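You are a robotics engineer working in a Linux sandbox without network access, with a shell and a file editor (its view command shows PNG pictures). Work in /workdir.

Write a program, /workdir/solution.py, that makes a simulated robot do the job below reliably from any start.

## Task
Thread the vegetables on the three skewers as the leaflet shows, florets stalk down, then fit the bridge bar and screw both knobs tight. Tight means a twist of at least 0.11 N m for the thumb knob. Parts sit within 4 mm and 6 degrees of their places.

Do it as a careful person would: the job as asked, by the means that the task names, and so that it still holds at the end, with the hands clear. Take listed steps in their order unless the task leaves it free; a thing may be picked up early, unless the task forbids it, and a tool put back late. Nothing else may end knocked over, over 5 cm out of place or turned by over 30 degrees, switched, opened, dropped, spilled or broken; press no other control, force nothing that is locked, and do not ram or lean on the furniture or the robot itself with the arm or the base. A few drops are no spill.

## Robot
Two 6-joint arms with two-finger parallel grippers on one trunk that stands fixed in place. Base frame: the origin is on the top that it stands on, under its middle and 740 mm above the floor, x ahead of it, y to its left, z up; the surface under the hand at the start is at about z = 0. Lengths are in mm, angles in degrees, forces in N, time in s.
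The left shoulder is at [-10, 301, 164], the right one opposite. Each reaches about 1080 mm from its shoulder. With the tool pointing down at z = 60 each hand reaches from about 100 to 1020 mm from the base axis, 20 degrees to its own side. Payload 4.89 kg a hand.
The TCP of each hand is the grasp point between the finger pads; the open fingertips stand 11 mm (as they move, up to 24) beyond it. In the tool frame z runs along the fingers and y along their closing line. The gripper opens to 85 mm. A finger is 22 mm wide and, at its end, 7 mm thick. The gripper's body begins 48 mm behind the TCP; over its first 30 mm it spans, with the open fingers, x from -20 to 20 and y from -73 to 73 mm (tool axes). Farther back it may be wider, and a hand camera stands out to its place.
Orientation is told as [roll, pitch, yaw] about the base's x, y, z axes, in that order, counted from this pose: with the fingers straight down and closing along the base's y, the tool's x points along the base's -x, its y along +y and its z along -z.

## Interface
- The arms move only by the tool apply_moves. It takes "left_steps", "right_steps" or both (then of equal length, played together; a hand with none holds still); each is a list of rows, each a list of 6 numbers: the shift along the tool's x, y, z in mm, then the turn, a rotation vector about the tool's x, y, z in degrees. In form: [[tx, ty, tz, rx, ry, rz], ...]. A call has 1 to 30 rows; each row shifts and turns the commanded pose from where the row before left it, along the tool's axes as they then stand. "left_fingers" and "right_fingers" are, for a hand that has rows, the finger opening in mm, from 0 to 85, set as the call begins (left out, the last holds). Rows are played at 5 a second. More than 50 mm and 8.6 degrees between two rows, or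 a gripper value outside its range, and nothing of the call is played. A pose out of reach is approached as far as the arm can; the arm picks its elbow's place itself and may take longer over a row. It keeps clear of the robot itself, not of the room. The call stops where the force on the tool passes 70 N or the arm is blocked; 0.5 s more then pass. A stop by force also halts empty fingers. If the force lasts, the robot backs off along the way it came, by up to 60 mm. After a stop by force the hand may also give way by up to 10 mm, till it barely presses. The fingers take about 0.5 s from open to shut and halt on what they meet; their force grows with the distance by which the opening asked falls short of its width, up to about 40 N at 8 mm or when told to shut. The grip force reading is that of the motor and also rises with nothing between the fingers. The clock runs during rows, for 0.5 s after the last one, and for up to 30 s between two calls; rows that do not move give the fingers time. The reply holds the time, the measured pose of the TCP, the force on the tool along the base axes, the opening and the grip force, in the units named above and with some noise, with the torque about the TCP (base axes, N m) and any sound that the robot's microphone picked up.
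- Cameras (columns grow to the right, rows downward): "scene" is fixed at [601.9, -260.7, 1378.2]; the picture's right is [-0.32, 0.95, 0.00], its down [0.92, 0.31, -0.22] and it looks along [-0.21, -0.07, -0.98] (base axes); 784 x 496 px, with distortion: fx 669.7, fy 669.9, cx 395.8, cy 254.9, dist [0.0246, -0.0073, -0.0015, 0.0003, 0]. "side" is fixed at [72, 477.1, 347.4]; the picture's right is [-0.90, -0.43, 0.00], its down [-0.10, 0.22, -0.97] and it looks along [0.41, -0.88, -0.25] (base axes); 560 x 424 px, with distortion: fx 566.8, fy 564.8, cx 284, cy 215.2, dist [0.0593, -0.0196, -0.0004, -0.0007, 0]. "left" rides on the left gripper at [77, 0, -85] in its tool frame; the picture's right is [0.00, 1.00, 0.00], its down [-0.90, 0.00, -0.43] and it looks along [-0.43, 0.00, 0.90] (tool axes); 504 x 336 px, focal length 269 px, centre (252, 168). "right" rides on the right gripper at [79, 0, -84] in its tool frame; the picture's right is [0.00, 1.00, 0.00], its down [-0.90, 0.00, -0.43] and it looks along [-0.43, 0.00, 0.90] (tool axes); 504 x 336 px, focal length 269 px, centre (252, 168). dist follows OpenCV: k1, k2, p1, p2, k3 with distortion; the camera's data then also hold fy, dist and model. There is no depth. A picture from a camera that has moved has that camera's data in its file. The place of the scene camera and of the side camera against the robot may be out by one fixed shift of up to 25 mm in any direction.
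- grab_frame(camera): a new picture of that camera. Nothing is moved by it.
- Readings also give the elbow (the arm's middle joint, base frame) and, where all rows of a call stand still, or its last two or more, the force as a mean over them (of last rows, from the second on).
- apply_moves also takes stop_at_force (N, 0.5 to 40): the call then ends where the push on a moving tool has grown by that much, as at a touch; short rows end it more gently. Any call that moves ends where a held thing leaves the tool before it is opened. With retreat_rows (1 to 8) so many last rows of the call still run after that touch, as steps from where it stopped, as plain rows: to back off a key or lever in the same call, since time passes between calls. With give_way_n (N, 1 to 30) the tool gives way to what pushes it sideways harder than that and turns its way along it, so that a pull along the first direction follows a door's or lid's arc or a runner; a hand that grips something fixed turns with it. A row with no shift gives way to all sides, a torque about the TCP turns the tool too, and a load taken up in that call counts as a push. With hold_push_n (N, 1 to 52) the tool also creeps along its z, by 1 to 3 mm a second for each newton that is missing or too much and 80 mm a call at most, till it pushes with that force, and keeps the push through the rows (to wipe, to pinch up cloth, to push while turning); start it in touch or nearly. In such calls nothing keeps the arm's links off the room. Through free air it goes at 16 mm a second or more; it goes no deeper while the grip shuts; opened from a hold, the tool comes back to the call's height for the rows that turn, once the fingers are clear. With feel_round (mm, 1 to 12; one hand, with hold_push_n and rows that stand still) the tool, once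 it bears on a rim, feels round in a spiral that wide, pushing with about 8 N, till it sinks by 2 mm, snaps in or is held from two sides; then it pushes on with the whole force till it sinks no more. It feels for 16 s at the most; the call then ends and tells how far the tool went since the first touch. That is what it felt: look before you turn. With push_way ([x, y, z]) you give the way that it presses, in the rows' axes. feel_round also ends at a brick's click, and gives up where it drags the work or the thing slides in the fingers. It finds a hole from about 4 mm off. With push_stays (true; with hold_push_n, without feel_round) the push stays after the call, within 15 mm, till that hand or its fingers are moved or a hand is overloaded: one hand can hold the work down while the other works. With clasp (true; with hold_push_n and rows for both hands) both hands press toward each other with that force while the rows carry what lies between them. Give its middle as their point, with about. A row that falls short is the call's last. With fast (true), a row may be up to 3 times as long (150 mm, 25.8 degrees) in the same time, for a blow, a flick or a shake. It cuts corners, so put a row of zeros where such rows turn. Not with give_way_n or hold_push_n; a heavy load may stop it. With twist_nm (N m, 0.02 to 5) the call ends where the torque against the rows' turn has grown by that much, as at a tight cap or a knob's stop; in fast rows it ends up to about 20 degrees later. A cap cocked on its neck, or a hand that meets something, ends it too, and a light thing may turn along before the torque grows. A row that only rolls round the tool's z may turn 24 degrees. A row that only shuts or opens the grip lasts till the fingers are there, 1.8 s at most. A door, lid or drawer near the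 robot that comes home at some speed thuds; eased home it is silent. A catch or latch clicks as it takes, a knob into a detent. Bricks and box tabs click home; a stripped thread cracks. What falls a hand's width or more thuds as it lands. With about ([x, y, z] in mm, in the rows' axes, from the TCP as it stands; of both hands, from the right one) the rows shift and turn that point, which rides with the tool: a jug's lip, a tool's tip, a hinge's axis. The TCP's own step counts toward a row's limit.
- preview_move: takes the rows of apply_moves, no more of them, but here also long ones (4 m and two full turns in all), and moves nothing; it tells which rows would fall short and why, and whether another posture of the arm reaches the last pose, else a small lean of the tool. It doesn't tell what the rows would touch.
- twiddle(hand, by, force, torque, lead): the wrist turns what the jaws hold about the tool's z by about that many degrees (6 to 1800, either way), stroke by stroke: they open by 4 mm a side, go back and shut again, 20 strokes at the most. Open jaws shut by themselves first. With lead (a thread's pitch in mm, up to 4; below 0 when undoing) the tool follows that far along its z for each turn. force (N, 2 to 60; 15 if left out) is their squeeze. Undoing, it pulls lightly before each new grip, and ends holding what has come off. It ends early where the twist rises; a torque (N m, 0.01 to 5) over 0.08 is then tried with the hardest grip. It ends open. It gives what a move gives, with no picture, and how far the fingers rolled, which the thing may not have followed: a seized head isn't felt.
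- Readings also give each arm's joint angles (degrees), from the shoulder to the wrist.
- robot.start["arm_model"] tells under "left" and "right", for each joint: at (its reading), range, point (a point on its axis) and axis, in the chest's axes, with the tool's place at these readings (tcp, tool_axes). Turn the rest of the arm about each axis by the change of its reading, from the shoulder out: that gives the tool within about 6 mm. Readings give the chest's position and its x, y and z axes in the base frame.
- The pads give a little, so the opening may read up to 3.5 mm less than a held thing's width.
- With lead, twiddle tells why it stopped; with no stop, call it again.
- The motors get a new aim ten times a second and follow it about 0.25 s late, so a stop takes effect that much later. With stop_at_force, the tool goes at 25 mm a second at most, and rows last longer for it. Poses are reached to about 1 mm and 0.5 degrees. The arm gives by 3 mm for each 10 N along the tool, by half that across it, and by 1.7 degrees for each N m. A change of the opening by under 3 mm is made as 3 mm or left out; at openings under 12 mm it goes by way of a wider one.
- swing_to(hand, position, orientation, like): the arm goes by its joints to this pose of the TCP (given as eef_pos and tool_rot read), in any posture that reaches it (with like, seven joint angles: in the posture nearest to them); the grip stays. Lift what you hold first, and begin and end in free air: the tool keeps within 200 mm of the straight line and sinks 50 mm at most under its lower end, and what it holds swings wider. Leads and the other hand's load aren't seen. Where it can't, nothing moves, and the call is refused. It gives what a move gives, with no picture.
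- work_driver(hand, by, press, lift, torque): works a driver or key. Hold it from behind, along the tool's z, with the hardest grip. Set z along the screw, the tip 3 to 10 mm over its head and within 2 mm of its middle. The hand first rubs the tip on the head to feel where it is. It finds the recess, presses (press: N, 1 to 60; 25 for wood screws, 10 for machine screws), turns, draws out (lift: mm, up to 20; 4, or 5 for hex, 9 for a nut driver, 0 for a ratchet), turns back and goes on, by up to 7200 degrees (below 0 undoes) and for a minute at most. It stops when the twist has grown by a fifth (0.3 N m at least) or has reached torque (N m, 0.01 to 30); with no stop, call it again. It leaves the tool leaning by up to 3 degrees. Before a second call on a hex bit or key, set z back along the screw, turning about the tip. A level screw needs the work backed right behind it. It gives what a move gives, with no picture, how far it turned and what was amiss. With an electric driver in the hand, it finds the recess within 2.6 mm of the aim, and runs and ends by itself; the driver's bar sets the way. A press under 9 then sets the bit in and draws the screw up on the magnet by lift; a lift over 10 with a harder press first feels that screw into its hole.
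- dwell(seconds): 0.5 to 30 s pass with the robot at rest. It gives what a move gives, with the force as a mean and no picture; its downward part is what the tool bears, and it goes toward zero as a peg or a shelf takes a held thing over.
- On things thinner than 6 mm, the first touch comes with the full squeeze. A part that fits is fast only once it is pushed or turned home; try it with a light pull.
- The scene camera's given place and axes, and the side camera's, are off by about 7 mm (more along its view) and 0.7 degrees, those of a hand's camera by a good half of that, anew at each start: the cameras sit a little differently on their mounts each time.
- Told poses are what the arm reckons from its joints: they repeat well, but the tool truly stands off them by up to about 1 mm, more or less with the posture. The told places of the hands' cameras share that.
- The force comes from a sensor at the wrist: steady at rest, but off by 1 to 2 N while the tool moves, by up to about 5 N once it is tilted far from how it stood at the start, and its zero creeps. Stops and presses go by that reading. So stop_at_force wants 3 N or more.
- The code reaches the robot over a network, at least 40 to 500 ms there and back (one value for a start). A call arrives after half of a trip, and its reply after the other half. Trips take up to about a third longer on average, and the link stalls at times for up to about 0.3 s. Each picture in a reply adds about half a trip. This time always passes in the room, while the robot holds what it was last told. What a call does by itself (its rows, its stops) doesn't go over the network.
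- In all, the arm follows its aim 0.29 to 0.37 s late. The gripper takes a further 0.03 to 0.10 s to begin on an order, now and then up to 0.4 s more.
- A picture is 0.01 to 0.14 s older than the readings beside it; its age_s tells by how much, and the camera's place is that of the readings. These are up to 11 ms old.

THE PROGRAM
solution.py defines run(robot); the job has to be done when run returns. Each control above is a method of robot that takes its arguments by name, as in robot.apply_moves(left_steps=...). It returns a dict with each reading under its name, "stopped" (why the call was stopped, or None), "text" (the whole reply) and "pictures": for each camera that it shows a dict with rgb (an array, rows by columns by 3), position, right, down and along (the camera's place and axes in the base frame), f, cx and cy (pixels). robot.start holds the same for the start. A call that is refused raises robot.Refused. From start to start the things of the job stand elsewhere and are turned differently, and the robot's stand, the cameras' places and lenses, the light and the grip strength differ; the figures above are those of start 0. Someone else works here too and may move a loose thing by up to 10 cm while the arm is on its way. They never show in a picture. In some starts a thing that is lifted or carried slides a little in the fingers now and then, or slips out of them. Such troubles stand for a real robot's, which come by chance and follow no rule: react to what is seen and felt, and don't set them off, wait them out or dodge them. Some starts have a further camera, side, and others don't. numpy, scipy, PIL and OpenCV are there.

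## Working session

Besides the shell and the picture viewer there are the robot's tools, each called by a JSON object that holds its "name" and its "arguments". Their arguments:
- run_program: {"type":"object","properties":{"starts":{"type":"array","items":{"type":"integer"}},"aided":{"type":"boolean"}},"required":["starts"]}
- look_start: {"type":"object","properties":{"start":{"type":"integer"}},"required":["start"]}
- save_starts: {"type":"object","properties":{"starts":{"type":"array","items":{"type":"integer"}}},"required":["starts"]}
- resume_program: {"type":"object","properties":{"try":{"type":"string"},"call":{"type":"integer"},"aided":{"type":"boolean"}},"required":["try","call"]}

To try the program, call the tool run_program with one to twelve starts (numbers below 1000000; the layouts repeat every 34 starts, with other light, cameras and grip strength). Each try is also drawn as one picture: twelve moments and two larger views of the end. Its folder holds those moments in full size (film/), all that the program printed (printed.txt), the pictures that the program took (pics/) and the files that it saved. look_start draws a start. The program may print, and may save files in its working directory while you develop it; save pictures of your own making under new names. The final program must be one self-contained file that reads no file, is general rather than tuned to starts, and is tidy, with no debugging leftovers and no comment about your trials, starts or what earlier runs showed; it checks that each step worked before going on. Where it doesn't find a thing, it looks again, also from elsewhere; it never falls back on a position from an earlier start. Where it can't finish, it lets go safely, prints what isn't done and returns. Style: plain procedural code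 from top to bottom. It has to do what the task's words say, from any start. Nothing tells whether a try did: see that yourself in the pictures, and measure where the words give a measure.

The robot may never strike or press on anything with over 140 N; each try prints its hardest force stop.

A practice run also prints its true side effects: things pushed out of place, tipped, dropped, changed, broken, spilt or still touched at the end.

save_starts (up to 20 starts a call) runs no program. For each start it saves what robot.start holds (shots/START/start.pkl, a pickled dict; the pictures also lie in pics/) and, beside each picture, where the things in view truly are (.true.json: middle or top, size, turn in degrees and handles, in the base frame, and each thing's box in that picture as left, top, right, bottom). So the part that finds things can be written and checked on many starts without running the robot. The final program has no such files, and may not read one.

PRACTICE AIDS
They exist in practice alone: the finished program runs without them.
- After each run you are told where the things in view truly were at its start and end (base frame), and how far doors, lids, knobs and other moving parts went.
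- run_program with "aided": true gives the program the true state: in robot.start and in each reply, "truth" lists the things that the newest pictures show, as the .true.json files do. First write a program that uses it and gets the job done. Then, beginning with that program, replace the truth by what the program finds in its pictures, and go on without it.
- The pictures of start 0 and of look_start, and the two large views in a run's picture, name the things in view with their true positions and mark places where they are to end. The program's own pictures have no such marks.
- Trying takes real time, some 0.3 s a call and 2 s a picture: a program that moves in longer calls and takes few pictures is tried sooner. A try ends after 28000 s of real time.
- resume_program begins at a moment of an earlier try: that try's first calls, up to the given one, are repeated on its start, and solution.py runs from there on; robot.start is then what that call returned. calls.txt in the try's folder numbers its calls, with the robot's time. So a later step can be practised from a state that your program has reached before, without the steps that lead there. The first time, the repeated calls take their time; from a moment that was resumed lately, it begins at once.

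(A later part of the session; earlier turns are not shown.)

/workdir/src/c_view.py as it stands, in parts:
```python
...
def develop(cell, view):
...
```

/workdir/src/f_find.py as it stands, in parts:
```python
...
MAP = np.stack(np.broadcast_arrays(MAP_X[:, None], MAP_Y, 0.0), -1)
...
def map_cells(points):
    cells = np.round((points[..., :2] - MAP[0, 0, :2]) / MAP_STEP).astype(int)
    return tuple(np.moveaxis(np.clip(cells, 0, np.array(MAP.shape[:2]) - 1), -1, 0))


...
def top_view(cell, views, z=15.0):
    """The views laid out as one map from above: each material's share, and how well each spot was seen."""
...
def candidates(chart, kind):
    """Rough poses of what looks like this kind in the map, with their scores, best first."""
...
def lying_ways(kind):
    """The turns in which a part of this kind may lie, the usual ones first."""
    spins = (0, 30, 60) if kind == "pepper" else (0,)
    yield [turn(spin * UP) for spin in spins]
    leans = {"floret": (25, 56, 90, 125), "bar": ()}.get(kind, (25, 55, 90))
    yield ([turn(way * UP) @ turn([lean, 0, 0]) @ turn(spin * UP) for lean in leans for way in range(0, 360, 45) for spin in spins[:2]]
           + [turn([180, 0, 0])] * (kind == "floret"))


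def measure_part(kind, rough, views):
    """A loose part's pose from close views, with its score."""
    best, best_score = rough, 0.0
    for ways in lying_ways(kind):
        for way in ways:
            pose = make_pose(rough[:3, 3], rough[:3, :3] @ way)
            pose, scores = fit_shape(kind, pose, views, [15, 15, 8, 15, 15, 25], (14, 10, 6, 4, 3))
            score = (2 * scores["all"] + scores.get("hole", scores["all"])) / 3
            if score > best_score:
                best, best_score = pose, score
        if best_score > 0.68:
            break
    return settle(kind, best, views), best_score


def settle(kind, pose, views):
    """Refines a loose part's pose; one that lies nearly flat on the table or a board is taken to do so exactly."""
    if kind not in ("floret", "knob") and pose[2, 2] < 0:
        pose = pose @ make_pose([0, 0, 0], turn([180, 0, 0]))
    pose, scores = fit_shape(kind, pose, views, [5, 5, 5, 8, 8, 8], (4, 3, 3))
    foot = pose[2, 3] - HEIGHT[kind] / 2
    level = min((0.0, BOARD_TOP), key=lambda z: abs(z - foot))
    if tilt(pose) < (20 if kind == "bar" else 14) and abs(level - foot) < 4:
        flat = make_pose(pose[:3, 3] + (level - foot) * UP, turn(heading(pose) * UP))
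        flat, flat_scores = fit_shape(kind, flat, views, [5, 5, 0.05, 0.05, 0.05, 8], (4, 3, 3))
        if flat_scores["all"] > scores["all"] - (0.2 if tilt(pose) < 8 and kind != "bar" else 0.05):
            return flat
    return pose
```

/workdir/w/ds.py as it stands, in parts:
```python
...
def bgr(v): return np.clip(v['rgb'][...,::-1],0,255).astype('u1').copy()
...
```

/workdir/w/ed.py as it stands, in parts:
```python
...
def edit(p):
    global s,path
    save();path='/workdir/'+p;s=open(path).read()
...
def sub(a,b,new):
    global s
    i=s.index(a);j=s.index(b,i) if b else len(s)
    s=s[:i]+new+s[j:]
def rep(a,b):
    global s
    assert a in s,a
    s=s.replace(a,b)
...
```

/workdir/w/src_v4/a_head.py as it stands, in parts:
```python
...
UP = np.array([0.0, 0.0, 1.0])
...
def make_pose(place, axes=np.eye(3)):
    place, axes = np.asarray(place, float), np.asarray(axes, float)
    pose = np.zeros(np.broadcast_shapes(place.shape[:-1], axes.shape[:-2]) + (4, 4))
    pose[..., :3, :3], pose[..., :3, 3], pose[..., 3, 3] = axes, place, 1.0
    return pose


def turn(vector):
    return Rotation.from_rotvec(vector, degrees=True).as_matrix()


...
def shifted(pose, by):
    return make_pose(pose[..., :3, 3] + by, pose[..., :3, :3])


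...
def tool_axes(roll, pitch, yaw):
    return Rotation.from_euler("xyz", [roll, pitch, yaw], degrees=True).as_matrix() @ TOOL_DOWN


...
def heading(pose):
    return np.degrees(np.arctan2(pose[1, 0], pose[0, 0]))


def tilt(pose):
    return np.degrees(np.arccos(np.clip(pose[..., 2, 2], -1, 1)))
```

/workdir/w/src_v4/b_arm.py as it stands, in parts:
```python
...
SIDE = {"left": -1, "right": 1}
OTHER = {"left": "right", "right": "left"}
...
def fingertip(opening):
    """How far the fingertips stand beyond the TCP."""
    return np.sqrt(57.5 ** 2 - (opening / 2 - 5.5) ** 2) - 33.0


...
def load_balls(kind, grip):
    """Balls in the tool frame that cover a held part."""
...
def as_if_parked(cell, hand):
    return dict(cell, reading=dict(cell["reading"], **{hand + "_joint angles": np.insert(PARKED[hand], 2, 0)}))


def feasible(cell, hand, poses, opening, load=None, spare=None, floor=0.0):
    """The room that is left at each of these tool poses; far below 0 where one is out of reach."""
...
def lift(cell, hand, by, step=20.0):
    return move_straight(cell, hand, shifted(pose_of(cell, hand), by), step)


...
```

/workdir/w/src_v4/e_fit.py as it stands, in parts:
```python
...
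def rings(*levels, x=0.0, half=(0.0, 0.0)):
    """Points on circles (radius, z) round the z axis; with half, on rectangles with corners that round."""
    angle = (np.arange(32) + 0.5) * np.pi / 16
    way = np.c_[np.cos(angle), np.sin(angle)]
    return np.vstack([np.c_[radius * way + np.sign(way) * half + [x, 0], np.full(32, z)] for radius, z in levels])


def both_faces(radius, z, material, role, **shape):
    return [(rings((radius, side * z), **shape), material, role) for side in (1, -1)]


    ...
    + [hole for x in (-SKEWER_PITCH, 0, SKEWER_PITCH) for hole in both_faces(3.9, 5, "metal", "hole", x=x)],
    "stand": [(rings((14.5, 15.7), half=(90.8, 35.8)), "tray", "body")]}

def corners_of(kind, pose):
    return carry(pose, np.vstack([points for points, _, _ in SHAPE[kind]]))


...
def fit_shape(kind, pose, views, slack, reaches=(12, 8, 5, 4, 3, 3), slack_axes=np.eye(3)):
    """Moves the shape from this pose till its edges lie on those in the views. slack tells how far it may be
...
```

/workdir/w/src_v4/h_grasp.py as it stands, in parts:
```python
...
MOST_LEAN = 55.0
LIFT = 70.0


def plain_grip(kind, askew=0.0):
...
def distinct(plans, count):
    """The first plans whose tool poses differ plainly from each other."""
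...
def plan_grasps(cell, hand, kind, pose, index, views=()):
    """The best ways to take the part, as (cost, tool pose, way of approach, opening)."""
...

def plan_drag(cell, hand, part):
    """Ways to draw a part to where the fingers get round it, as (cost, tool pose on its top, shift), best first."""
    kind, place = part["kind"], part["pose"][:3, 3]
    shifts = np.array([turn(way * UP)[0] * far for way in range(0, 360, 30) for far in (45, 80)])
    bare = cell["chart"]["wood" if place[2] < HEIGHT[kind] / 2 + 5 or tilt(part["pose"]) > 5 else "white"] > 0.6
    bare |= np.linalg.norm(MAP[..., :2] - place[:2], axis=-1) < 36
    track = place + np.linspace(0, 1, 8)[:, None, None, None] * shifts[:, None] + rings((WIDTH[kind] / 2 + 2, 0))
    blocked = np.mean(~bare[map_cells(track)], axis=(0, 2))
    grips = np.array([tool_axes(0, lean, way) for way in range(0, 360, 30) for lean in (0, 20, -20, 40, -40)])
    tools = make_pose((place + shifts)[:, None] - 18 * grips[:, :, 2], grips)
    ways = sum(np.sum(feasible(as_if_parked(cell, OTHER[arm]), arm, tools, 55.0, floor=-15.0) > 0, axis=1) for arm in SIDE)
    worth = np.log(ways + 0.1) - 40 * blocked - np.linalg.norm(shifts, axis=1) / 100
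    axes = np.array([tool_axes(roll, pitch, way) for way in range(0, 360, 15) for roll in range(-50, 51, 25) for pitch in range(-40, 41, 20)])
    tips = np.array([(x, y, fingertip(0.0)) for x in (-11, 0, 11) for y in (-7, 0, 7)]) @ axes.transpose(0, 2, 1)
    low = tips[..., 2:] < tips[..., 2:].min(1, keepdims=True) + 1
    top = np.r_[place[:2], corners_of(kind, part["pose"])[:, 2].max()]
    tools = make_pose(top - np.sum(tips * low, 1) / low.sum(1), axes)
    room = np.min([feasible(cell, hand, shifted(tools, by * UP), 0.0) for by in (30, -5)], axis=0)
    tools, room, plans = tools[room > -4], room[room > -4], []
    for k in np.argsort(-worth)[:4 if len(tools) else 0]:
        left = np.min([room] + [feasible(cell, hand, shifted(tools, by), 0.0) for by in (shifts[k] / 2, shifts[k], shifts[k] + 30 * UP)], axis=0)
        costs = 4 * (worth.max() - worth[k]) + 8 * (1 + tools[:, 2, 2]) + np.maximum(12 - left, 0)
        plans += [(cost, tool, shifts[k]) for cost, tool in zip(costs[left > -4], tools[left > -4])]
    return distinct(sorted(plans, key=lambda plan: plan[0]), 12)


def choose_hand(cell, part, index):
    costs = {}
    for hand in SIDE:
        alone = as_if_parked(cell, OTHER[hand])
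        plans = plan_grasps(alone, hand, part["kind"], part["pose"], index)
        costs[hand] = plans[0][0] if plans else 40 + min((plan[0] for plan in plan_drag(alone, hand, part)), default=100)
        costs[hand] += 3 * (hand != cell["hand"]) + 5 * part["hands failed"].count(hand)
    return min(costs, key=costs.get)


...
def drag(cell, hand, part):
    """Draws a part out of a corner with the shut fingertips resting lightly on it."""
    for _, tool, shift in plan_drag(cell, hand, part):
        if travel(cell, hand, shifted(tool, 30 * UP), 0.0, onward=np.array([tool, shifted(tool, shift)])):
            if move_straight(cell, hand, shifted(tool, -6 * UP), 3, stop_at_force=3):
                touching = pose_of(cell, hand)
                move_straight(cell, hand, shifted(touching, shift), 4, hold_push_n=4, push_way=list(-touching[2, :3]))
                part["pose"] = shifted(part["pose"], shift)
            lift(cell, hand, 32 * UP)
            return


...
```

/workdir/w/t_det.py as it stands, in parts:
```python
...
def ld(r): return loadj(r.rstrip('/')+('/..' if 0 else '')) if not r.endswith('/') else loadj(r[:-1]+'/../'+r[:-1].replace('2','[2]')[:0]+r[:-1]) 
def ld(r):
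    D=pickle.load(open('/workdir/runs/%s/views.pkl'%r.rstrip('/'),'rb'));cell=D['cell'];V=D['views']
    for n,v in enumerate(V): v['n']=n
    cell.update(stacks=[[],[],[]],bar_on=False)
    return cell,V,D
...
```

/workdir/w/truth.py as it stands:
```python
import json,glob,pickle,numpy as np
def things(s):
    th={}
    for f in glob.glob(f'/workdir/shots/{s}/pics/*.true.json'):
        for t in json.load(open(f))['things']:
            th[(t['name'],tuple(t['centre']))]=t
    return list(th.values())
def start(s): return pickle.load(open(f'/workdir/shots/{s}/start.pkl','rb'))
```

```bash
cd /workdir; grep -n "=== bar" runs/030_start23/log.txt; sed -n '/=== bar/,$p' runs/030_start23/log.txt | cut -c1-190 | head -70
```

```text
106: 682  658  === bar on 1
 682  658  === bar on 1
 690  665    measure_part bar [ 443.3 -193.4    5. ] tilt 0.0 yaw -92.2 score 0.99 v[108, 109] err [ 0.3 -0.4  0. ] true tilt 0 yaw -92.0
 706  678    STOP ['take'] [ 443.7 -190.2   99.5] w 11.5 0.0N F [0.0, -0.7, 0.2] stopped in row 6 (left hand): the held thing left the tool; the commanded pose is now the measured one
 706  678   take left ok [-2.   0.  24.8] askew -10.0 w 11.5 0.0N F [0.0, -0.7, 0.2]
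 715  685    measure_stand [0.97][ 360.8 -144.3    0. ] tilt 0.0 yaw -90.7 err [ 0.8 -0.3  0. ] true tilt 0 yaw -90.0 v113
 715  685   look_round [([419.0, -192.0], 0.74, 0), ([359.0, -315.0], 0.52, 0), ([392.0, 6.0], 0.49, 0)]
 722  691    measure_part bar [ 423.8 -194.9    9.8] tilt 64.8 yaw -91.3 score 0.48 v[114, 115] err [ 5.8 -2.9 -1.2] true tilt 90 yaw -91.0
 722  691   examine NOT THERE [ 419. -192.    5.]
 731  697    measure_stand [0.96][ 360.5 -144.4    0. ] tilt 0.0 yaw -90.7 err [ 0.5 -0.4  0. ] true tilt 0 yaw -90.0 v117
 731  698   look_round [([419.0, -192.0], 0.74, 1), ([359.0, -315.0], 0.52, 0), ([392.0, 6.0], 0.49, 0)]
 740  705    measure_part bar [ 360.3 -320.     0.3] tilt 6.0 yaw -177.6 score 0.25 v[118, 119] err [ -57.7 -128.   -10.7] true tilt 90 yaw -91.0
 740  705   examine NOT THERE [ 359. -315.    5.]
 747  710    measure_stand [0.94][ 359.9 -144.4   -0. ] tilt 0.0 yaw -90.5 err [-0.1 -0.4  0. ] true tilt 0 yaw -90.0 v121
 747  711   look_round [([419.0, -192.0], 0.74, 1), ([359.0, -315.0], 0.52, 1), ([392.0, 6.0], 0.49, 0)]
 755  717    measure_part bar [389.7   6.6   5. ] tilt 0.0 yaw -175.9 score 0.25 v[122, 123] err [-28.3 198.6  -6. ] true tilt 90 yaw -91.0
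 755  717   examine NOT THERE [392.   6.   5.]
 762  722    measure_stand [0.92][ 360.4 -144.4   -0. ] tilt 0.0 yaw -90.6 err [ 0.4 -0.4  0. ] true tilt 0 yaw -90.0 v125
 762  722   look_round [([419.0, -192.0], 0.74, 1), ([359.0, -315.0], 0.52, 1), ([392.0, 6.0], 0.49, 1)]
 771  730    measure_part bar [ 430.8 -316.7    1.1] tilt 5.4 yaw -177.5 score 0.25 v[126, 127] err [  12.8 -124.7   -9.9] true tilt 90 yaw -91.0
 771  730   examine NOT THERE [ 428. -312.    5.]
 779  736    measure_stand [0.96][ 360.6 -144.4    0. ] tilt 0.0 yaw -90.6 err [ 0.6 -0.4  0. ] true tilt 0 yaw -90.0 v129
 779  736   look_round [([419.0, -192.0], 0.74, 1), ([359.0, -315.0], 0.52, 1), ([392.0, 6.0], 0.49, 1)]
 787  743    measure_part bar [454.2  83.5   6.3] tilt 22.8 yaw -85.6 score 0.26 v[130, 131] err [ 36.2 275.5  -4.7] true tilt 90 yaw -91.0
 787  743   examine NOT THERE [455.  66.   5.]
 793  748    measure_stand [0.96][ 360.9 -143.9   -0. ] tilt 0.0 yaw -90.4 err [0.9 0.1 0. ] true tilt 0 yaw -90.0 v133
 793  749   look_round [([419.0, -192.0], 0.74, 1), ([359.0, -315.0], 0.52, 1), ([392.0, 6.0], 0.49, 1)]
 801  754   examine NOT THERE [359.   3.   5.]
 807  760    measure_stand [0.95][ 359.9 -144.4   -0. ] tilt 0.0 yaw -90.8 err [-0.1 -0.4  0. ] true tilt 0 yaw -90.0 v137
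 807  760   look_round [([419.0, -192.0], 0.74, 1), ([359.0, -315.0], 0.52, 1), ([392.0, 6.0], 0.49, 1)]
 815  766    measure_part bar [245.5  49.9   5.1] tilt 21.7 yaw -86.1 score 0.25 v[138, 139] err [-172.5  241.9   -5.9] true tilt 90 yaw -91.0
 815  766   examine NOT THERE [245.  60.   5.]
 821  772    measure_stand [0.75][ 360.3 -144.    -0. ] tilt 0.0 yaw -90.2 err [ 0.3 -0.   0. ] true tilt 0 yaw -90.0 v141
 821  772   look_round [([419.0, -192.0], 0.74, 1), ([359.0, -315.0], 0.52, 1), ([392.0, 6.0], 0.49, 1)]
 831  779   examine NOT THERE [353.   3.   5.]
 839  785    measure_stand [0.92][ 359.7 -143.    -0. ] tilt 0.0 yaw -90.6 err [-0.3  1.   0. ] true tilt 0 yaw -90.0 v145
 839  786   look_round [([419.0, -192.0], 0.74, 1), ([332.0, -303.0], 0.52, 0), ([359.0, -315.0], 0.52, 1)]
 883  823   survey True wall -540.0 leaflets [[540.0, -402.0, 21.0], [579.0, 366.0, 522.0]] parts {'corn': 0, 'courgette': 0, 'pepper': 1, 'floret': 0, 'knob': 6, 'bar': 6}
 893  831    measure_part bar [320.    1.2   5. ] tilt 0.0 yaw -175.8 score 0.25 v[158, 159] err [-98.  193.2  -6. ] true tilt 90 yaw -91.0
 893  831   examine NOT THERE [323.   3.   5.]
 900  837    measure_stand [0.92][ 359.  -144.5   -0. ] tilt 0.0 yaw -91.0 err [-1.  -0.5  0. ] true tilt 0 yaw -90.0 v161
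 900  837   look_round [([419.0, -192.0], 0.74, 1), ([359.0, -315.0], 0.52, 1), ([392.0, 6.0], 0.49, 1)]
 907  843   examine NOT THERE [350.   0.   5.]
 914  849    measure_stand [0.94][ 360.1 -144.4   -0. ] tilt 0.0 yaw -90.7 err [ 0.1 -0.4  0. ] true tilt 0 yaw -90.0 v165
 914  849   look_round [([419.0, -192.0], 0.74, 1), ([359.0, -315.0], 0.52, 1), ([392.0, 6.0], 0.49, 1)]
 921  855    measure_part bar [454.4  83.8   6.2] tilt 21.5 yaw -85.7 score 0.26 v[166, 167] err [ 36.4 275.8  -4.8] true tilt 90 yaw -91.0
 921  855   examine NOT THERE [452.  78.   5.]
 928  860    measure_stand [0.95][ 361.1 -143.8   -0. ] tilt 0.0 yaw -90.2 err [1.1 0.2 0. ] true tilt 0 yaw -90.0 v169
 928  860   look_round [([419.0, -192.0], 0.74, 1), ([359.0, -315.0], 0.52, 1), ([392.0, 6.0], 0.49, 1)]
 935  867    measure_part bar [310.5 129.    0.9] tilt 0.7 yaw -175.9 score 0.25 v[170, 171] err [-107.5  321.   -10.1] true tilt 90 yaw -91.0
 935  867   examine NOT THERE [308. 126.   5.]
 941  873    measure_stand [0.78][ 358. -143.   -0.] tilt 0.0 yaw -90.8 err [-2.  1.  0.] true tilt 0 yaw -90.0 v173
 941  873   look_round [([419.0, -192.0], 0.74, 1), ([359.0, -315.0], 0.52, 1), ([392.0, 6.0], 0.49, 1)]
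 948  879    measure_part bar [380.7 134.1  -0.2] tilt 2.2 yaw -176.2 score 0.25 v[174, 175] err [-37.3 326.1 -11.2] true tilt 90 yaw -91.0
 948  879   examine NOT THERE [380. 132.   5.]
 955  885    measure_stand [0.78][ 354.8 -141.3    0. ] tilt 0.0 yaw -94.2 err [-5.2  2.7  0. ] true tilt 0 yaw -90.0 v177
 955  886   look_round [([419.0, -192.0], 0.74, 1), ([359.0, -315.0], 0.52, 1), ([392.0, 6.0], 0.49, 1)]
 991  915   survey False wall -540.0 leaflets [[540.0, -402.0, 21.0], [579.0, 366.0, 522.0]] parts {'corn': 0, 'courgette': 0, 'pepper': 1, 'floret': 0, 'knob': 6, 'bar': 9}
1019  936    measure_stand [0.94][ 360.6 -144.8   -0. ] tilt 0.0 yaw -90.5 err [ 0.6 -0.8  0. ] true tilt 0 yaw -90.0 v193
1019  936   learn_camera right True [-1.3 -2.7 -1. ] [-0.38, -0.15, -0.15]
1029  944    measure_part bar [ 416.2 -192.9    6.3] tilt 50.6 yaw -90.4 score 0.30 v[194, 195] err [-1.8 -0.9 -4.7] true tilt 90 yaw -91.0
1029  944   examine NOT THERE [ 419. -192.    5.]
1038  951    measure_stand [0.93][ 361.  -144.9   -0. ] tilt 0.0 yaw -90.6 err [ 1.  -0.9  0. ] true tilt 0 yaw -90.0 v197
1038  951   look_round [([419.0, -192.0], 0.74, 2), ([359.0, -315.0], 0.52, 1), ([392.0, 6.0], 0.49, 1)]
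1048  959   examine NOT THERE [389.  42.   5.]
1056  966    measure_stand [0.89][ 360.6 -144.9   -0. ] tilt 0.0 yaw -90.5 err [ 0.6 -0.9  0. ] true tilt 0 yaw -90.0 v201
1056  966   look_round [([419.0, -192.0], 0.74, 2), ([419.0, -144.0], 0.5, 0), ([359.0, -315.0], 0.52, 1)]
1066  975   examine NOT THERE [ 419. -144.    5.]
1074  981    measure_stand [0.93][ 361.1 -144.7   -0. ] tilt 0.0 yaw -90.6 err [ 1.1 -0.7  0. ] true tilt 0 yaw -90.0 v205
1074  981   look_round [([419.0, -192.0], 0.74, 2), ([359.0, -315.0], 0.52, 1), ([392.0, 6.0], 0.49, 1)]
1083  989    measure_part bar [ 504.5 -385.9    3.3] tilt 22.0 yaw -87.3 score 0.26 v[206, 207] err [  86.5 -193.9   -7.7] true tilt 90 yaw -91.0
```

```bash
cd /workdir && sed -n '/=== knob/,$p' runs/030_start1/log.txt | cut -c1-190 | head -90
```

```text
 727  727  === knob on 0
 743  738    measure_part knob [ 205.4 -415.9    8.5] tilt 0.0 yaw 11.0 score 0.93 v[107, 108] err [ 0.4 -0.9 -0.5] true tilt 0 yaw -102.0
 758  750   take left ok [-0.9  0.  20.5] askew -10.1 w 25.9 21.1N F [0.0, -0.1, 0.5]
 767  760    STOP ['put_down'] [237.1 -56.1  28.3] w 25.9 20.6N F [0.9, 0.0, 1.7] stopped in row 17 (left hand): the force on the tool changed by as much as was asked; the commanded pose now
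 771  763   put_down [237.2 -56.   98.1]
 779  769    measure_stand [0.75, 0.75][ 361.  -168.1   -0. ] tilt 0.0 yaw -88.8 err [-0.  -0.1  0. ] true tilt 0 yaw -88.0 v112
 779  769   look_round [([236.0, -54.0], 0.87, 0), ([89.0, 18.0], 0.79, 0), ([737.0, -327.0], 0.66, 0)]
 788  777    measure_part knob [235.8 -54.7   8.5] tilt 0.0 yaw 2.8 score 0.91 v[113, 114] err [ 0.8 -1.7 -0.5] true tilt 0 yaw 152.0
 803  790   take left ok [ 0.4 -0.  18.7] askew 0.1 w 26.2 20.6N F [0.3, -0.8, 0.3]
 807  795    slide_seen 0.2 of 23 v117 err [ 0.9 -0.9  0.5] true tilt 0 yaw 60.0
 807  795    measure_stand [0.95][ 361.8 -168.6   -0. ] tilt 0.0 yaw -87.8 err [ 0.8 -0.6  0. ] true tilt 0 yaw -88.0 v117
 816  821    slide_seen 0.3 of 23 v118 err [ 0.5 -1.1  0.7] true tilt 0 yaw 61.0
 816  821   enter True spin 0 aim [0.3 0.4] (0.1,-0.0)6.1
 816 1097   twiddle 720.0 [358.9, -102.8, 143.3] [0.06, 0.07, -0.01] None 
 867 1369   twiddle 720.0 [359.0, -103.2, 140.9] [0.05, 0.16, -0.01] None 
 917 1645   twiddle 720.0 [358.5, -102.9, 138.6] [0.04, 0.06, 0.0] None 
 967 1692   twiddle 15.0 [358.1, -102.8, 138.8] [-0.01, 0.13, -0.01] the twist at the wrist rose to the torque asked for 
 983 1694    seen_on_skewer True v119 err [ 1.2 -0.7  0.5] true tilt 0 yaw 47.0
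 983 1694  === knob on 2
 992 1702    measure_part knob [75.3 15.7  8.5] tilt 0.0 yaw -5.2 score 0.89 v[120, 121] err [ 0.3 -1.3 -0.5] true tilt 0 yaw 55.0
 992 1703    drag left to [75.3 15.7  8.5]
 992 1703   take left FAILED [75.3 15.7  8.5] tilt 0.0 yaw -5.2 w 85.1 0.1N F [0.4, -0.6, 0.8]
1003 1710    measure_stand [0.77][ 360.1 -165.3   -0. ] tilt 0.0 yaw -89.5 err [0.1 2.7 0. ] true tilt 0 yaw -88.0 v123
1003 1710   look_round [([75.0, 16.0], 0.79, 1), ([737.0, -327.0], 0.66, 0), ([281.0, 297.0], 0.49, 0)]
1033 1733    measure_stand [0.98][ 360.3 -169.2   -0. ] tilt 0.0 yaw -87.7 err [ 0.3 -1.2  0. ] true tilt 0 yaw -88.0 v129
1033 1733   learn_camera right True [-0.5  2.8 -5. ] [0.29, -0.31, -0.11]
1040 1738    measure_part knob [74.9 16.   8.5] tilt 0.0 yaw 16.0 score 0.88 v[130, 131] err [-0.1 -1.  -0.5] true tilt 0 yaw 55.0
1040 1739    drag right to [74.9 16.   8.5]
1040 1739   take right FAILED [74.9 16.   8.5] tilt 0.0 yaw 16.0 w 85.1 0.0N F [-0.5, -0.6, 0.0]
1049 1745    measure_stand [0.0]FAILED v133
1049 1745   look_round [([75.0, 16.0], 0.79, 2), ([737.0, -327.0], 0.66, 0), ([272.0, 294.0], 0.76, 0)]
1060 1754    measure_part knob [75.2 16.3  8.5] tilt 0.0 yaw -3.2 score 0.92 v[134, 135] err [ 0.2 -0.7 -0.5] true tilt 0 yaw 55.0
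1060 1754    drag right to [75.2 16.3  8.5]
1060 1754   take right FAILED [75.2 16.3  8.5] tilt 0.0 yaw -3.2 w 85.1 0.0N F [0.4, -0.2, 0.7]
1069 1761    measure_stand [0.87][ 357.9 -165.7    0. ] tilt 0.0 yaw -87.8 err [-2.1  2.3  0. ] true tilt 0 yaw -88.0 v137
1069 1761   look_round [([75.0, 16.0], 0.79, 3), ([737.0, -327.0], 0.66, 0), ([272.0, 294.0], 0.76, 0)]
1083 1772    measure_part knob [75.2 15.8  8.5] tilt 0.0 yaw 7.3 score 0.92 v[138, 139] err [ 0.2 -1.2 -0.5] true tilt 0 yaw 55.0
1083 1772    drag left to [75.2 15.8  8.5]
1083 1772   take left FAILED [75.2 15.8  8.5] tilt 0.0 yaw 7.3 w 85.1 0.2N F [1.0, 0.2, 0.8]
1090 1778    measure_stand [0.83, 0.84][ 361.  -168.4    0. ] tilt 0.0 yaw -87.6 err [ 1.  -0.4  0. ] true tilt 0 yaw -88.0 v141
1090 1778   look_round [([75.0, 16.0], 0.79, 4), ([737.0, -327.0], 0.66, 0), ([272.0, 294.0], 0.76, 0)]
1102 1787    measure_part knob [75.1 15.5  8.5] tilt 0.0 yaw -5.9 score 0.84 v[142, 143] err [ 0.1 -1.5 -0.5] true tilt 0 yaw 55.0
1102 1788    drag left to [75.1 15.5  8.5]
1102 1788   take left FAILED [75.1 15.5  8.5] tilt 0.0 yaw -5.9 w 85.1 0.1N F [0.3, 0.2, 0.1]
1111 1794    measure_stand [0.8][ 361.6 -168.3    0. ] tilt 0.0 yaw -87.3 err [ 1.6 -0.3  0. ] true tilt 0 yaw -88.0 v145
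1111 1794   look_round [([75.0, 15.0], 0.79, 5), ([737.0, -327.0], 0.66, 0), ([272.0, 294.0], 0.76, 0)]
1124 1804    measure_part knob [ 755.4 -316.6    7.9] tilt 45.2 yaw 89.9 score 0.37 v[146, 147] err [ 397.4 -214.6 -112.1] true tilt 0 yaw 47.0
1124 1804   examine NOT THERE [ 737.  -327.     8.5]
1134 1812    measure_stand [0.0]FAILED v149
1134 1812   look_round [([75.0, 15.0], 0.79, 5), ([737.0, -327.0], 0.66, 1), ([272.0, 294.0], 0.76, 0)]
1143 1820    measure_part knob [278.  298.8  14.5] tilt 89.4 yaw 94.8 score 0.48 v[150, 151] err [203.  281.8   5.5] true tilt 0 yaw 55.0
1143 1820   examine NOT THERE [272.  294.    8.5]
1153 1827    measure_stand [0.68]FAILED v153
1153 1827   look_round [([75.0, 15.0], 0.79, 5), ([737.0, -327.0], 0.66, 1), ([272.0, 294.0], 0.76, 1)]
1163 1834    measure_part knob [356.7 425.9  25.5] tilt 84.4 yaw -179.0 score 0.46 v[154, 155] err [281.7 408.9  16.5] true tilt 0 yaw 55.0
1163 1834   examine NOT THERE [362.  426.    8.5]
1171 1840    measure_stand [0.0]FAILED v157
1171 1840   look_round [([75.0, 15.0], 0.79, 5), ([737.0, -327.0], 0.66, 1), ([272.0, 294.0], 0.76, 1)]
1180 1847   examine NOT THERE [446.  333.    8.5]
1188 1853    measure_stand [0.0]FAILED v161
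1188 1853   look_round [([75.0, 15.0], 0.79, 5), ([737.0, -327.0], 0.66, 1), ([521.0, 99.0], 0.44, 0)]
1226 1881   survey True wall -540.0 leaflets [[528.0, -318.0, 105.0], [579.0, 366.0, 522.0]] parts {'corn': 0, 'courgette': 0, 'pepper': 1, 'floret': 0, 'knob': 11, 'bar': 6}
1240 1892   examine NOT THERE [ 359.  -198.     8.5]
1248 1897    measure_stand [0.93][ 360.5 -168.9   -0. ] tilt 0.0 yaw -87.8 err [ 0.5 -0.9  0. ] true tilt 0 yaw -88.0 v177
1248 1898   look_round [([326.0, -171.0], 0.68, 0), ([374.0, -72.0], 0.58, 0), ([359.0, -198.0], 0.5, 1)]
1257 1904   examine NOT THERE [ 326.  -171.     8.5]
1266 1910    measure_stand [0.97][ 361.6 -168.8    0. ] tilt 0.0 yaw -87.4 err [ 1.6 -0.8  0. ] true tilt 0 yaw -88.0 v181
1266 1910   look_round [([392.0, -120.0], 0.74, 0), ([398.0, -189.0], 0.68, 0), ([326.0, -171.0], 0.68, 1)]
1275 1918    measure_part knob [ 367.6 -122.9   -5.6] tilt 90.1 yaw 127.0 score 0.25 v[182, 183] err [   9.6  -20.9 -125.6] true tilt 0 yaw 47.0
1275 1918   examine NOT THERE [ 392.  -120.     8.5]
1283 1924    measure_stand [0.97][ 361.4 -168.8   -0. ] tilt 0.0 yaw -87.5 err [ 1.4 -0.8  0. ] true tilt 0 yaw -88.0 v185
1283 1924   look_round [([353.0, -198.0], 0.72, 0), ([392.0, -120.0], 0.74, 1), ([398.0, -189.0], 0.68, 0)]
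1300 1936    measure_part knob [ 368.3 -196.6    1.5] tilt 96.3 yaw -83.8 score 0.33 v[186, 187] err [  10.3  -94.6 -118.5] true tilt 0 yaw 47.0
1300 1936   examine NOT THERE [ 353.  -198.     8.5]
1310 1942    measure_stand [0.96][ 359.8 -169.2   -0. ] tilt 0.0 yaw -87.8 err [-0.2 -1.2  0. ] true tilt 0 yaw -88.0 v189
1310 1942   look_round [([353.0, -198.0], 0.72, 1), ([392.0, -120.0], 0.74, 1), ([326.0, -171.0], 0.68, 1)]
1318 1949   examine NOT THERE [ 398.  -189.     8.5]
1327 1955    measure_stand [0.96][ 360.6 -169.2   -0. ] tilt 0.0 yaw -87.7 err [ 0.6 -1.2  0. ] true tilt 0 yaw -88.0 v193
1327 1955   look_round [([353.0, -198.0], 0.72, 1), ([392.0, -120.0], 0.74, 1), ([326.0, -171.0], 0.68, 1)]
1338 1965   examine NOT THERE [374.  -72.    8.5]
1349 1972    measure_stand [0.93][ 360.4 -168.5   -0. ] tilt 0.0 yaw -87.4 err [ 0.4 -0.5  0. ] true tilt 0 yaw -88.0 v197
1349 1972   look_round [([353.0, -198.0], 0.72, 1), ([392.0, -120.0], 0.74, 1), ([326.0, -171.0], 0.68, 1)]
1363 1982   examine NOT THERE [ 326.  -231.     8.5]
1372 1988    measure_stand [0.95][ 359.5 -169.1   -0. ] tilt 0.0 yaw -87.8 err [-0.5 -1.1  0. ] true tilt 0 yaw -88.0 v201
1372 1988   look_round [([353.0, -198.0], 0.72, 1), ([392.0, -120.0], 0.74, 1), ([326.0, -171.0], 0.68, 1)]
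1384 1998   examine NOT THERE [ 362.  -135.     8.5]
1392 2003    measure_stand [0.96][ 360.2 -168.5   -0. ] tilt 0.0 yaw -87.6 err [ 0.2 -0.5  0. ] true tilt 0 yaw -88.0 v205
1392 2003   look_round [([353.0, -198.0], 0.72, 1), ([392.0, -120.0], 0.74, 1), ([326.0, -171.0], 0.68, 1)]
1404 2012    measure_part knob [ 394.8 -255.7   11.5] tilt 54.1 yaw -103.5 score 0.47 v[206, 207] err [  36.8 -153.7 -108.5] true tilt 0 yaw 47.0
1404 2012   examine NOT THERE [ 398.  -246.     8.5]
```

```bash
cd /workdir && cat w/t_plan2.py | head -40; cat > w/t1.py <<'E'
from t_det import *
cell,V,D=ld('030_start1')
last=None
for v in V:
    for t in v.get('all') or []:
        if t['name']=='thumb knob' and t['centre'][1]>-20 and t['centre']!=last: last=t['centre'];print(v['n'],v['t'],v['tag'],last)
a=[V[n] for n in (120,121,130)]
for v in a: develop(cell,v)
cell,V,D=ld('030_start23')
b=[V[n] for n in (113,114,115)]
for v in b: develop(cell,v)
cv2.imwrite('w/a.png',np.vstack([np.hstack([bgr(v) for v in x]) for x in (a,b)]))
E
python w/t1.py
```

```text
from ds import *
import time
from truth import things,start
LF={15:(535,-350),16:(519,-400),17:(529,-345),25:(539,-350),28:(542,-353),30:(540,-455),31:(529,-335),33:(533,-330),21:(513,-357),6:(513,-402),20:(518,-774)}
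def mkcell(s):
    st=start(s);T=things(s)
    S=[t for t in T if t['name']=='roasting stand'][0]
    nom=min((-140,-240,-440,-540),key=lambda n:abs(n-S['centre'][1]))
    cell=dict(reading=st,shoulder={'left':np.array([60.,420,164]),'right':np.array([60.,-420,164])},far_wall=740,side_wall=nom-398,leaflets=[(LF.get(s,(532,))[0]-2,LF.get(s,(0,nom-210))[1]-3,LF.get(s,(0,nom-210))[1]+423),(570,nom+510,nom+960)],stacks=[[],[],[]],bar_on=False,
      stand=make_pose(S['centre'][:2]+[0],turn([0,0,S['yaw']%180-180])),parts=[],hand=None,hold=None,chart=dict(wood=np.ones(MAP.shape[:2]),white=np.zeros(MAP.shape[:2])))
    cell['shoulder']={h:np.add(st["arm_model"][h]["point"][0], st["chest position"]) for h in SIDE}
    cell["mount"] = {hand: np.linalg.inv(pose_of(cell, hand)) @ camera_pose(st["pictures"][hand]) for hand in SIDE}
    for t in T:
        k=KIND.get(t['name'][:4])
        if k and k!='stand': cell['parts'].append(dict(kind=k,pose=make_pose(t['centre'],turn([0,0,t['yaw']])@turn([t['tilt'],0,0])),score=1,sure=False,**{'hands failed':[]}))
    return as_if_parked(as_if_parked(cell,'left'),'right'),T
if __name__=='__main__':
  for s in map(int,sys.argv[1:]):
    cell,T=mkcell(s);t0=time.process_time();out=[]
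    for p in cell['parts']:
        k=p['kind'];idx=1 if k=='bar' else 0
        c={}
        if os.environ.get('HARD') and p['pose'][0,3]<520: continue
        for h in SIDE:
            pl=plan_grasps(cell,h,k,p['pose'],idx);c[h]=round(float(pl[0][0]),1) if pl else None
        if min(v if v is not None else 99 for v in c.values())>2: out.append((k,p['pose'][:2,3].astype(int).tolist(),int(round(tilt(p['pose']))),c['left'],c['right']))
    th={h:[len(plan_threading(cell,h,k,make_pose([0,0,fingertip(WIDTH[k])-GRIP_DEPTH[k]],TOOL_DOWN),i)) for k,i in(('pepper',0),('pepper',2),('bar',1),('knob',0),('knob',2))] for h in SIDE}
    print(s,cell['stand'][:2,3].astype(int),'%.1fs'%(time.process_time()-t0),out,flush=True)
2 10.3 survey [158.0, 13.0, 9.0]
19 82.2 fit_part/take [75.0, 17.0, 9.0]
```

View /workdir/w/a.png

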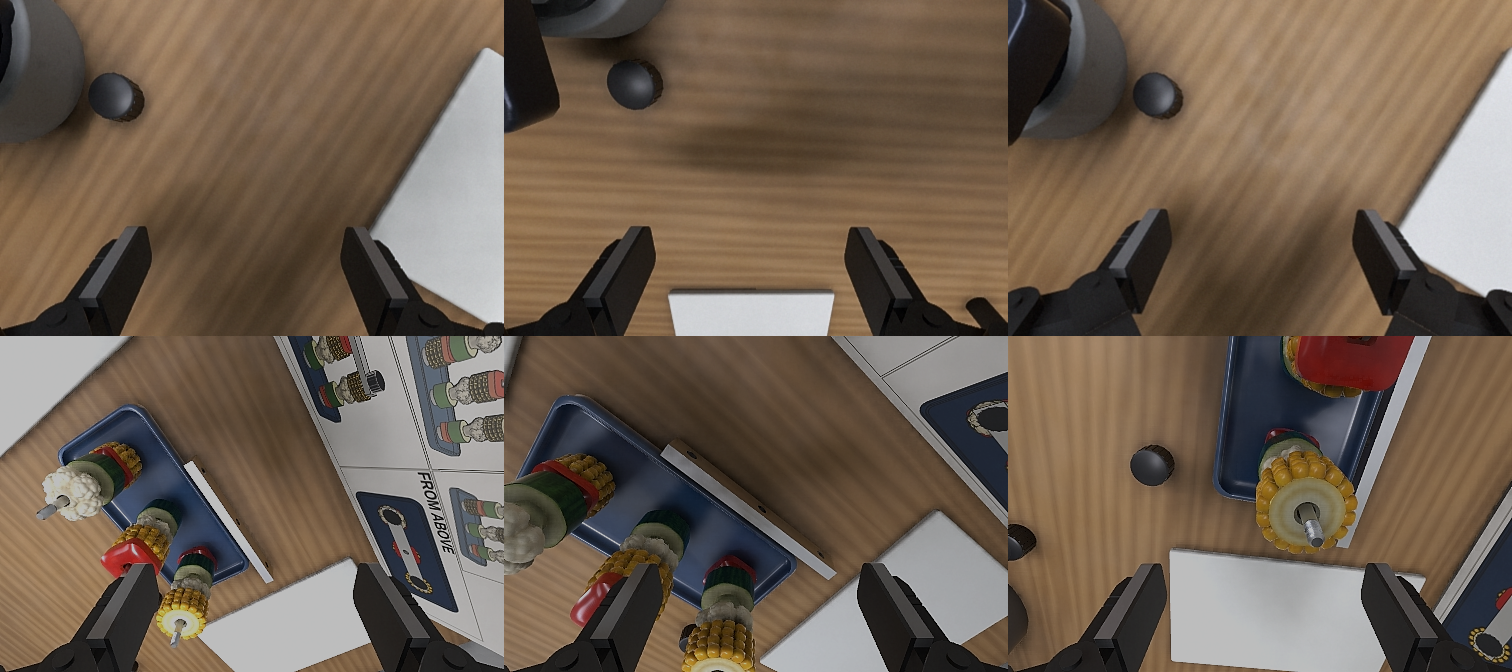

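```bash
cd /workdir/w && cat x_resume.py; cp -r ../src src_v5; cat > e1.py <<'E'
from ed import *
edit('src/e_fit.py')
rep('''    "stand": [''','''    "bar on edge": both_faces(0.1, 11, "metal", "face", half=(81.9, 4.9)),
    "stand": [''')
edit('src/f_find.py')
rep('''    leans = {"floret": (25, 56, 90, 125), "bar": ()}.get(kind, (25, 55, 90))
    yield ([turn(way * UP) @ turn([lean, 0, 0]) @ turn(spin * UP) for lean in leans for way in range(0, 360, 45) for spin in spins[:2]]
           + [turn([180, 0, 0])] * (kind == "floret"))
''','''    leans = {"floret": (25, 56, 90, 125), "bar": (25, 50)}.get(kind, (25, 55, 90))
    yield ([turn(way * UP) @ turn([lean, 0, 0]) @ turn(spin * UP)
            for lean in leans for way in range(0, 360, 180 if kind == "bar" else 45) for spin in spins[:2]]
           + [turn([180, 0, 0])] * (kind == "floret"))
''')
sub('''    best, best_score = rough, 0.0''','''def settle(''','''    best, best_score, slack, reaches = rough, 0.0, [15, 15, 8, 15, 15, 25], (14, 10, 6, 4, 3)
    for ways in lying_ways(kind):
        for way in ways:
            pose, scores = fit_shape(kind, make_pose(rough[:3, 3], rough[:3, :3] @ way), views, slack, reaches)
            score = (2 * scores["all"] + scores.get("hole", scores["all"])) / 3
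            if score > best_score:
                best, best_score = pose, score
        if best_score > 0.68:
            break
    if kind == "bar" and best_score < 0.68:
        pose, scores = fit_shape("bar on edge", shifted(rough, 6 * UP), views, slack, (20,) + reaches)
        if scores["all"] > best_score:
            return pose @ make_pose([0, 0, 0], turn([90, 0, 0])), scores["all"]
    return settle(kind, best, views), best_score


''')
edit('src/h_grasp.py')
sub('''def plan_drag(''','''def choose_hand(''','''def drag_shifts(cell, part):
    """Shifts that would bring a part over bare ground to where the fingers get round it, with their costs.
    The bar goes crosswise, which also lays it flat."""
    kind, pose, place = part["kind"], part["pose"], part["pose"][:3, 3]
    ways = (90, 270) if kind == "bar" else range(0, 360, 30)
    shifts = np.array([turn((heading(pose) + way) * UP)[:, 0] * far for way in ways for far in (45, 80)])
    balls = load_balls(kind, pose)
    bare = cell["chart"]["white" if corners_of(kind, pose)[:, 2].min() > 5 and tilt(pose) < 5 else "wood"] > 0.6
    bare |= np.linalg.norm(MAP[..., None, :2] - balls[:, :2], axis=-1).min(-1) < balls[0, 3] + 14
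    outline = np.reshape(balls[:, None, :3] + rings((balls[0, 3], 0)), (-1, 3))
    blocked = np.mean(~bare[map_cells(outline + np.linspace(0, 1, 8)[:, None, None, None] * shifts[:, None])], axis=(0, 2))
    grips = np.array([tool_axes(0, lean, way) for way in range(0, 360, 30) for lean in (0, 20, -20, 40, -40)])
    tools = make_pose((place + shifts)[:, None] - 18 * grips[:, :, 2], grips)
    holds_there = sum(np.sum(feasible(as_if_parked(cell, OTHER[hand]), hand, tools, 55.0, floor=-15.0) > 0, axis=1) for hand in SIDE)
    costs = 40 * blocked + np.linalg.norm(shifts, axis=1) / 100 - np.log(holds_there + 0.1)
    return [(4 * (costs[k] - costs.min()), shifts[k]) for k in np.argsort(costs)[:2 if kind == "bar" else 4]]


def plan_drag(cell, hand, part):
    """Ways to draw a part away, as (cost, tool pose on its top, shift), best first."""
    axes = np.array([tool_axes(roll, pitch, way) for way in range(0, 360, 15) for roll in range(-50, 51, 25)
                     for pitch in (0, 20, -20, 40, -40, 55, -55, 65, -65)])
    tips = np.array([(x, y, fingertip(0.0)) for x in (-11, 0, 11) for y in (-7, 0, 7)]) @ axes.transpose(0, 2, 1)
    low = tips[..., 2:] < tips[..., 2:].min(1, keepdims=True) + 1
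    top = np.r_[part["pose"][:2, 3], corners_of(part["kind"], part["pose"])[:, 2].max()]
    tools = make_pose(top - np.sum(tips * low, 1) / low.sum(1), axes)
    room = np.min([feasible(cell, hand, shifted(tools, by * UP), 0.0) for by in (HOVER, -5)], axis=0)
    tools, room, plans = tools[room > -4], room[room > -4], []
    for shift_cost, shift in drag_shifts(cell, part) if len(tools) else []:
        left = np.min([room] + [feasible(cell, hand, shifted(tools, by), 0.0) for by in (shift / 2, shift, shift + HOVER * UP)], axis=0)
        costs = shift_cost + 8 * (1 + tools[:, 2, 2]) + np.maximum(12 - left, 0)
        plans += [(cost, tool, shift) for cost, tool in zip(costs[left > -4], tools[left > -4])]
    return distinct(sorted(plans, key=lambda plan: plan[0]), 12)


''')
rep('''LIFT = 70.0
''','''LIFT = 70.0
HOVER = 25.0
''')
rep("shifted(tool, 30 * UP), 0.0, onward","shifted(tool, HOVER * UP), 0.0, onward")
rep('''            lift(cell, hand, 32 * UP)''','''            lift(cell, hand, (HOVER + 10) * UP)''')
E
python e1.py; cd ..; cat > w/t1.py <<'E'
from t_det import *
import time
def show(cell,part):
  for h in SIDE:
    t0=time.process_time();c=as_if_parked(cell,OTHER[h]);pl=plan_drag(c,h,part);print(h,len(pl),'%.1fs'%(time.process_time()-t0),len(plan_grasps(c,h,part['kind'],part['pose'],1)))
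    for cost,tool,shift in pl[:3]: print('   %.1f'%cost,tool[:3,3],tool[:3,2],tool[:3,0],shift)
def prep(run):
    cell,V,D=ld(run);sv=[v for v in V[:24] if v['tag']=='survey']
    for v in sv: develop(cell,v)
    cell['chart']=top_view(cell,sv);cell['stacks']=V[-1]['stacks'];return cell,V
cell,V=prep('030_start23')
for ns in ([114,115],[194,195]):
    views=[V[n] for n in ns]
    for v in views: develop(cell,v)
    near=[pose for pose,_ in candidates(top_view(cell,views),'bar') if np.linalg.norm(pose[:2,3]-[419,-192])<25]
    pose,score=measure_part('bar',near[0],views);print(pose[:3,3],tilt(pose),heading(pose),score)
    if ns[0]==114: show(cell,dict(kind='bar',pose=pose))
for ns in ([118,119],[122,123],[126,127],[130,131],[138,139],[158,159]):
    views=[V[n] for n in ns]
    for v in views: develop(cell,v)
    print([round(measure_part('bar',p,views)[1],2) for p,_ in candidates(top_view(cell,views),'bar')[:3]])
cell,V=prep('030_start1');cell['bar_on']=True
show(cell,dict(kind='knob',pose=make_pose([75,16,8.5])))
E
python w/t1.py
```

```text
def run(robot):
    cell=CELL[0]=pickle.load(open('/workdir/runs/021_start13/views.pkl','rb'))['cell']
    cell.update(robot=robot,reading=robot.start)
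    def f(_f=robot.twiddle,**k):
        r=_f(**k);h=k['hand'];_say('twiddle',r.get('fingers rolled'),r[h+'_eef_pos'],r[h+'_tool_rot'],r[h+'_torque'],r['stopped'],r.get('heard',''));return r
    robot.twiddle=f
    let_go(cell,'right')
    cell['tight']=set();tighten_knobs(cell,[0,2]);print(cell['tight'])
    stand_back(cell)
[ 418.54 -191.89   11.56] 89.59819949915973 -90.63173630535893 0.9246684218934946
left 12 0.3s 0
   6.9 [ 416.49 -191.89   49.26] [-0.34  0.   -0.94] [-0.94  0.    0.34] [80.   -0.88  0.  ]
   7.5 [ 416.56 -191.36   49.26] [-0.33  0.09 -0.94] [-0.91  0.24  0.34] [80.   -0.88  0.  ]
   7.6 [ 416.56 -192.42   49.26] [-0.33 -0.09 -0.94] [-0.91 -0.24  0.34] [80.   -0.88  0.  ]
right 12 0.3s 0
   6.9 [ 416.49 -191.89   49.26] [-0.34  0.   -0.94] [-0.94  0.    0.34] [80.   -0.88  0.  ]
   7.5 [ 416.56 -191.36   49.26] [-0.33  0.09 -0.94] [-0.91  0.24  0.34] [80.   -0.88  0.  ]
   7.6 [ 416.56 -192.42   49.26] [-0.33 -0.09 -0.94] [-0.91 -0.24  0.34] [80.   -0.88  0.  ]
[ 419.52 -192.38   10.45] 90.97749177091295 -90.63719913708381 0.967533093733823
[0.3, 0.51, 0.46]
[0.48, 0.48, 0.46]
[0.97, 0.5, 0.43]
[0.5, 0.49, 0.27]
[0.49, 0.43, 0.48]
[0.49, 0.49, 0.47]
left 12 0.5s 0
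   13.6 [87.35 29.59 37.5 ] [-0.78 -0.5  -0.38] [-0.21 -0.37  0.91] [69.28 40.    0.  ]
   13.7 [87.24 28.24 37.21] [-0.64 -0.64 -0.42] [-0.3  -0.3   0.91] [69.28 40.    0.  ]
   14.1 [90.44 25.93 37.5 ] [-0.88 -0.28 -0.38] [-0.3  -0.3   0.91] [69.28 40.    0.  ]
right 12 0.5s 0
   13.6 [87.35 29.59 37.5 ] [-0.78 -0.5  -0.38] [-0.21 -0.37  0.91] [69.28 40.    0.  ]
   13.7 [87.24 28.24 37.21] [-0.64 -0.64 -0.42] [-0.3  -0.3   0.91] [69.28 40.    0.  ]
   14.1 [90.44 25.93 37.5 ] [-0.88 -0.28 -0.38] [-0.3  -0.3   0.91] [69.28 40.    0.  ]
```

```bash
cd /workdir && head -3 runs/030_start23/calls.txt | cut -c1-200; awk '{print}' runs/030_start23/calls.txt | grep -E " (70[4-9]|71[0-6])\.[0-9]" | cut -c1-100 | head -20; echo; cat runs/030_start1/calls.txt | sed -n 50,85p | cut -c1-80; sed -n 1,14p runs/030_start1/log.txt | cut -c1-150
```

```text
1 0.3 s preview_move
2 5.1 s apply_moves
3 5.3 s preview_move
414 704.2 s apply_moves
415 704.4 s grab_frame
416 706.0 s apply_moves
417 706.3 s preview_move
418 710.1 s apply_moves
419 710.3 s grab_frame
420 710.7 s preview_move
421 715.3 s apply_moves
422 715.5 s grab_frame
423 716.4 s preview_move

50 66.1 s grab_frame
51 69.2 s apply_moves
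52 69.4 s preview_move
53 71.0 s apply_moves
54 71.2 s grab_frame
55 75.1 s apply_moves
56 76.7 s apply_moves
57 78.7 s apply_moves
58 80.1 s apply_moves
59 82.2 s apply_moves
60 82.4 s grab_frame
61 84.5 s apply_moves
62 84.8 s preview_move
63 88.6 s apply_moves
64 88.8 s grab_frame
65 91.1 s apply_moves
66 92.9 s apply_moves
67 94.4 s apply_moves
68 98.2 s apply_moves
69 100.0 s apply_moves
70 100.2 s grab_frame
71 104.8 s apply_moves
72 106.4 s apply_moves
73 109.0 s apply_moves
74 109.1 s grab_frame
75 111.0 s preview_move
76 113.0 s apply_moves
77 113.3 s grab_frame
78 113.7 s preview_move
79 118.3 s apply_moves
80 118.5 s grab_frame
81 122.8 s apply_moves
82 123.0 s preview_move
83 128.1 s apply_moves
84 128.3 s grab_frame
85 132.2 s apply_moves
  53   43    measure_stand [0.97][ 361.7 -169.8    0. ] tilt 0.0 yaw -87.8 err [ 0.7 -0.8  0. ] true tilt 0 yaw -88.0 v15
  53   43   learn_camera left True [ 1.3 -4.2  0.6] [0.1, 0.37, -0.25]
  53   43  survey True wall -540.0 leaflets [[528.0, -315.0, 105.0], [579.0, 366.0, 522.0]] parts {'corn': 3, 'courgette': 3, 'pepper': 4, 'floret': 3
  53   43  === corn on 0
  65   54    measure_part corn [162.4 -54.2  11. ] tilt 0.0 yaw -4.4 score 0.85 v[16, 17] err [ 0.4 -1.2  0. ] true tilt 0 yaw -95.0
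  84   70   take left ok [-0.2 -0.  13.8] askew -0.2 w 40.6 9.8N F [0.5, 0.2, -0.6]
  88   76    slide_seen 0.3 of 85 v20 err [ 1.5 -1.4  0. ] true tilt 0 yaw -1.0
  88   76    measure_stand [0.94][ 361.8 -168.8   -0. ] tilt 0.0 yaw -87.9 err [0.8 0.2 0. ] true tilt 0 yaw -88.0 v20
 100   89    slide_seen 0.3 of 85 v21 err [ 1.5 -1.2  0. ] true tilt 1 yaw -1.0
 104   95   enter True spin 180 aim [0. 0.] (-0.3,0.2)6.1
 109   98    seen_on_skewer True v22 err [ 1.3 -0.8  0. ] true tilt 0 yaw -1.0
 109   98  === courgette on 1
 118  106    measure_part courgette [464.  -36.7  17.1] tilt 21.9 yaw 8.1 score 0.81 v[23, 24] err [ 1.  -0.7  0.1] true tilt 23 yaw -24.0
 138  125   take left ok [ 2.8 -0.  15.7] askew -2.5 w 38.4 10.2N F [-0.3, -0.3, 0.0]
```

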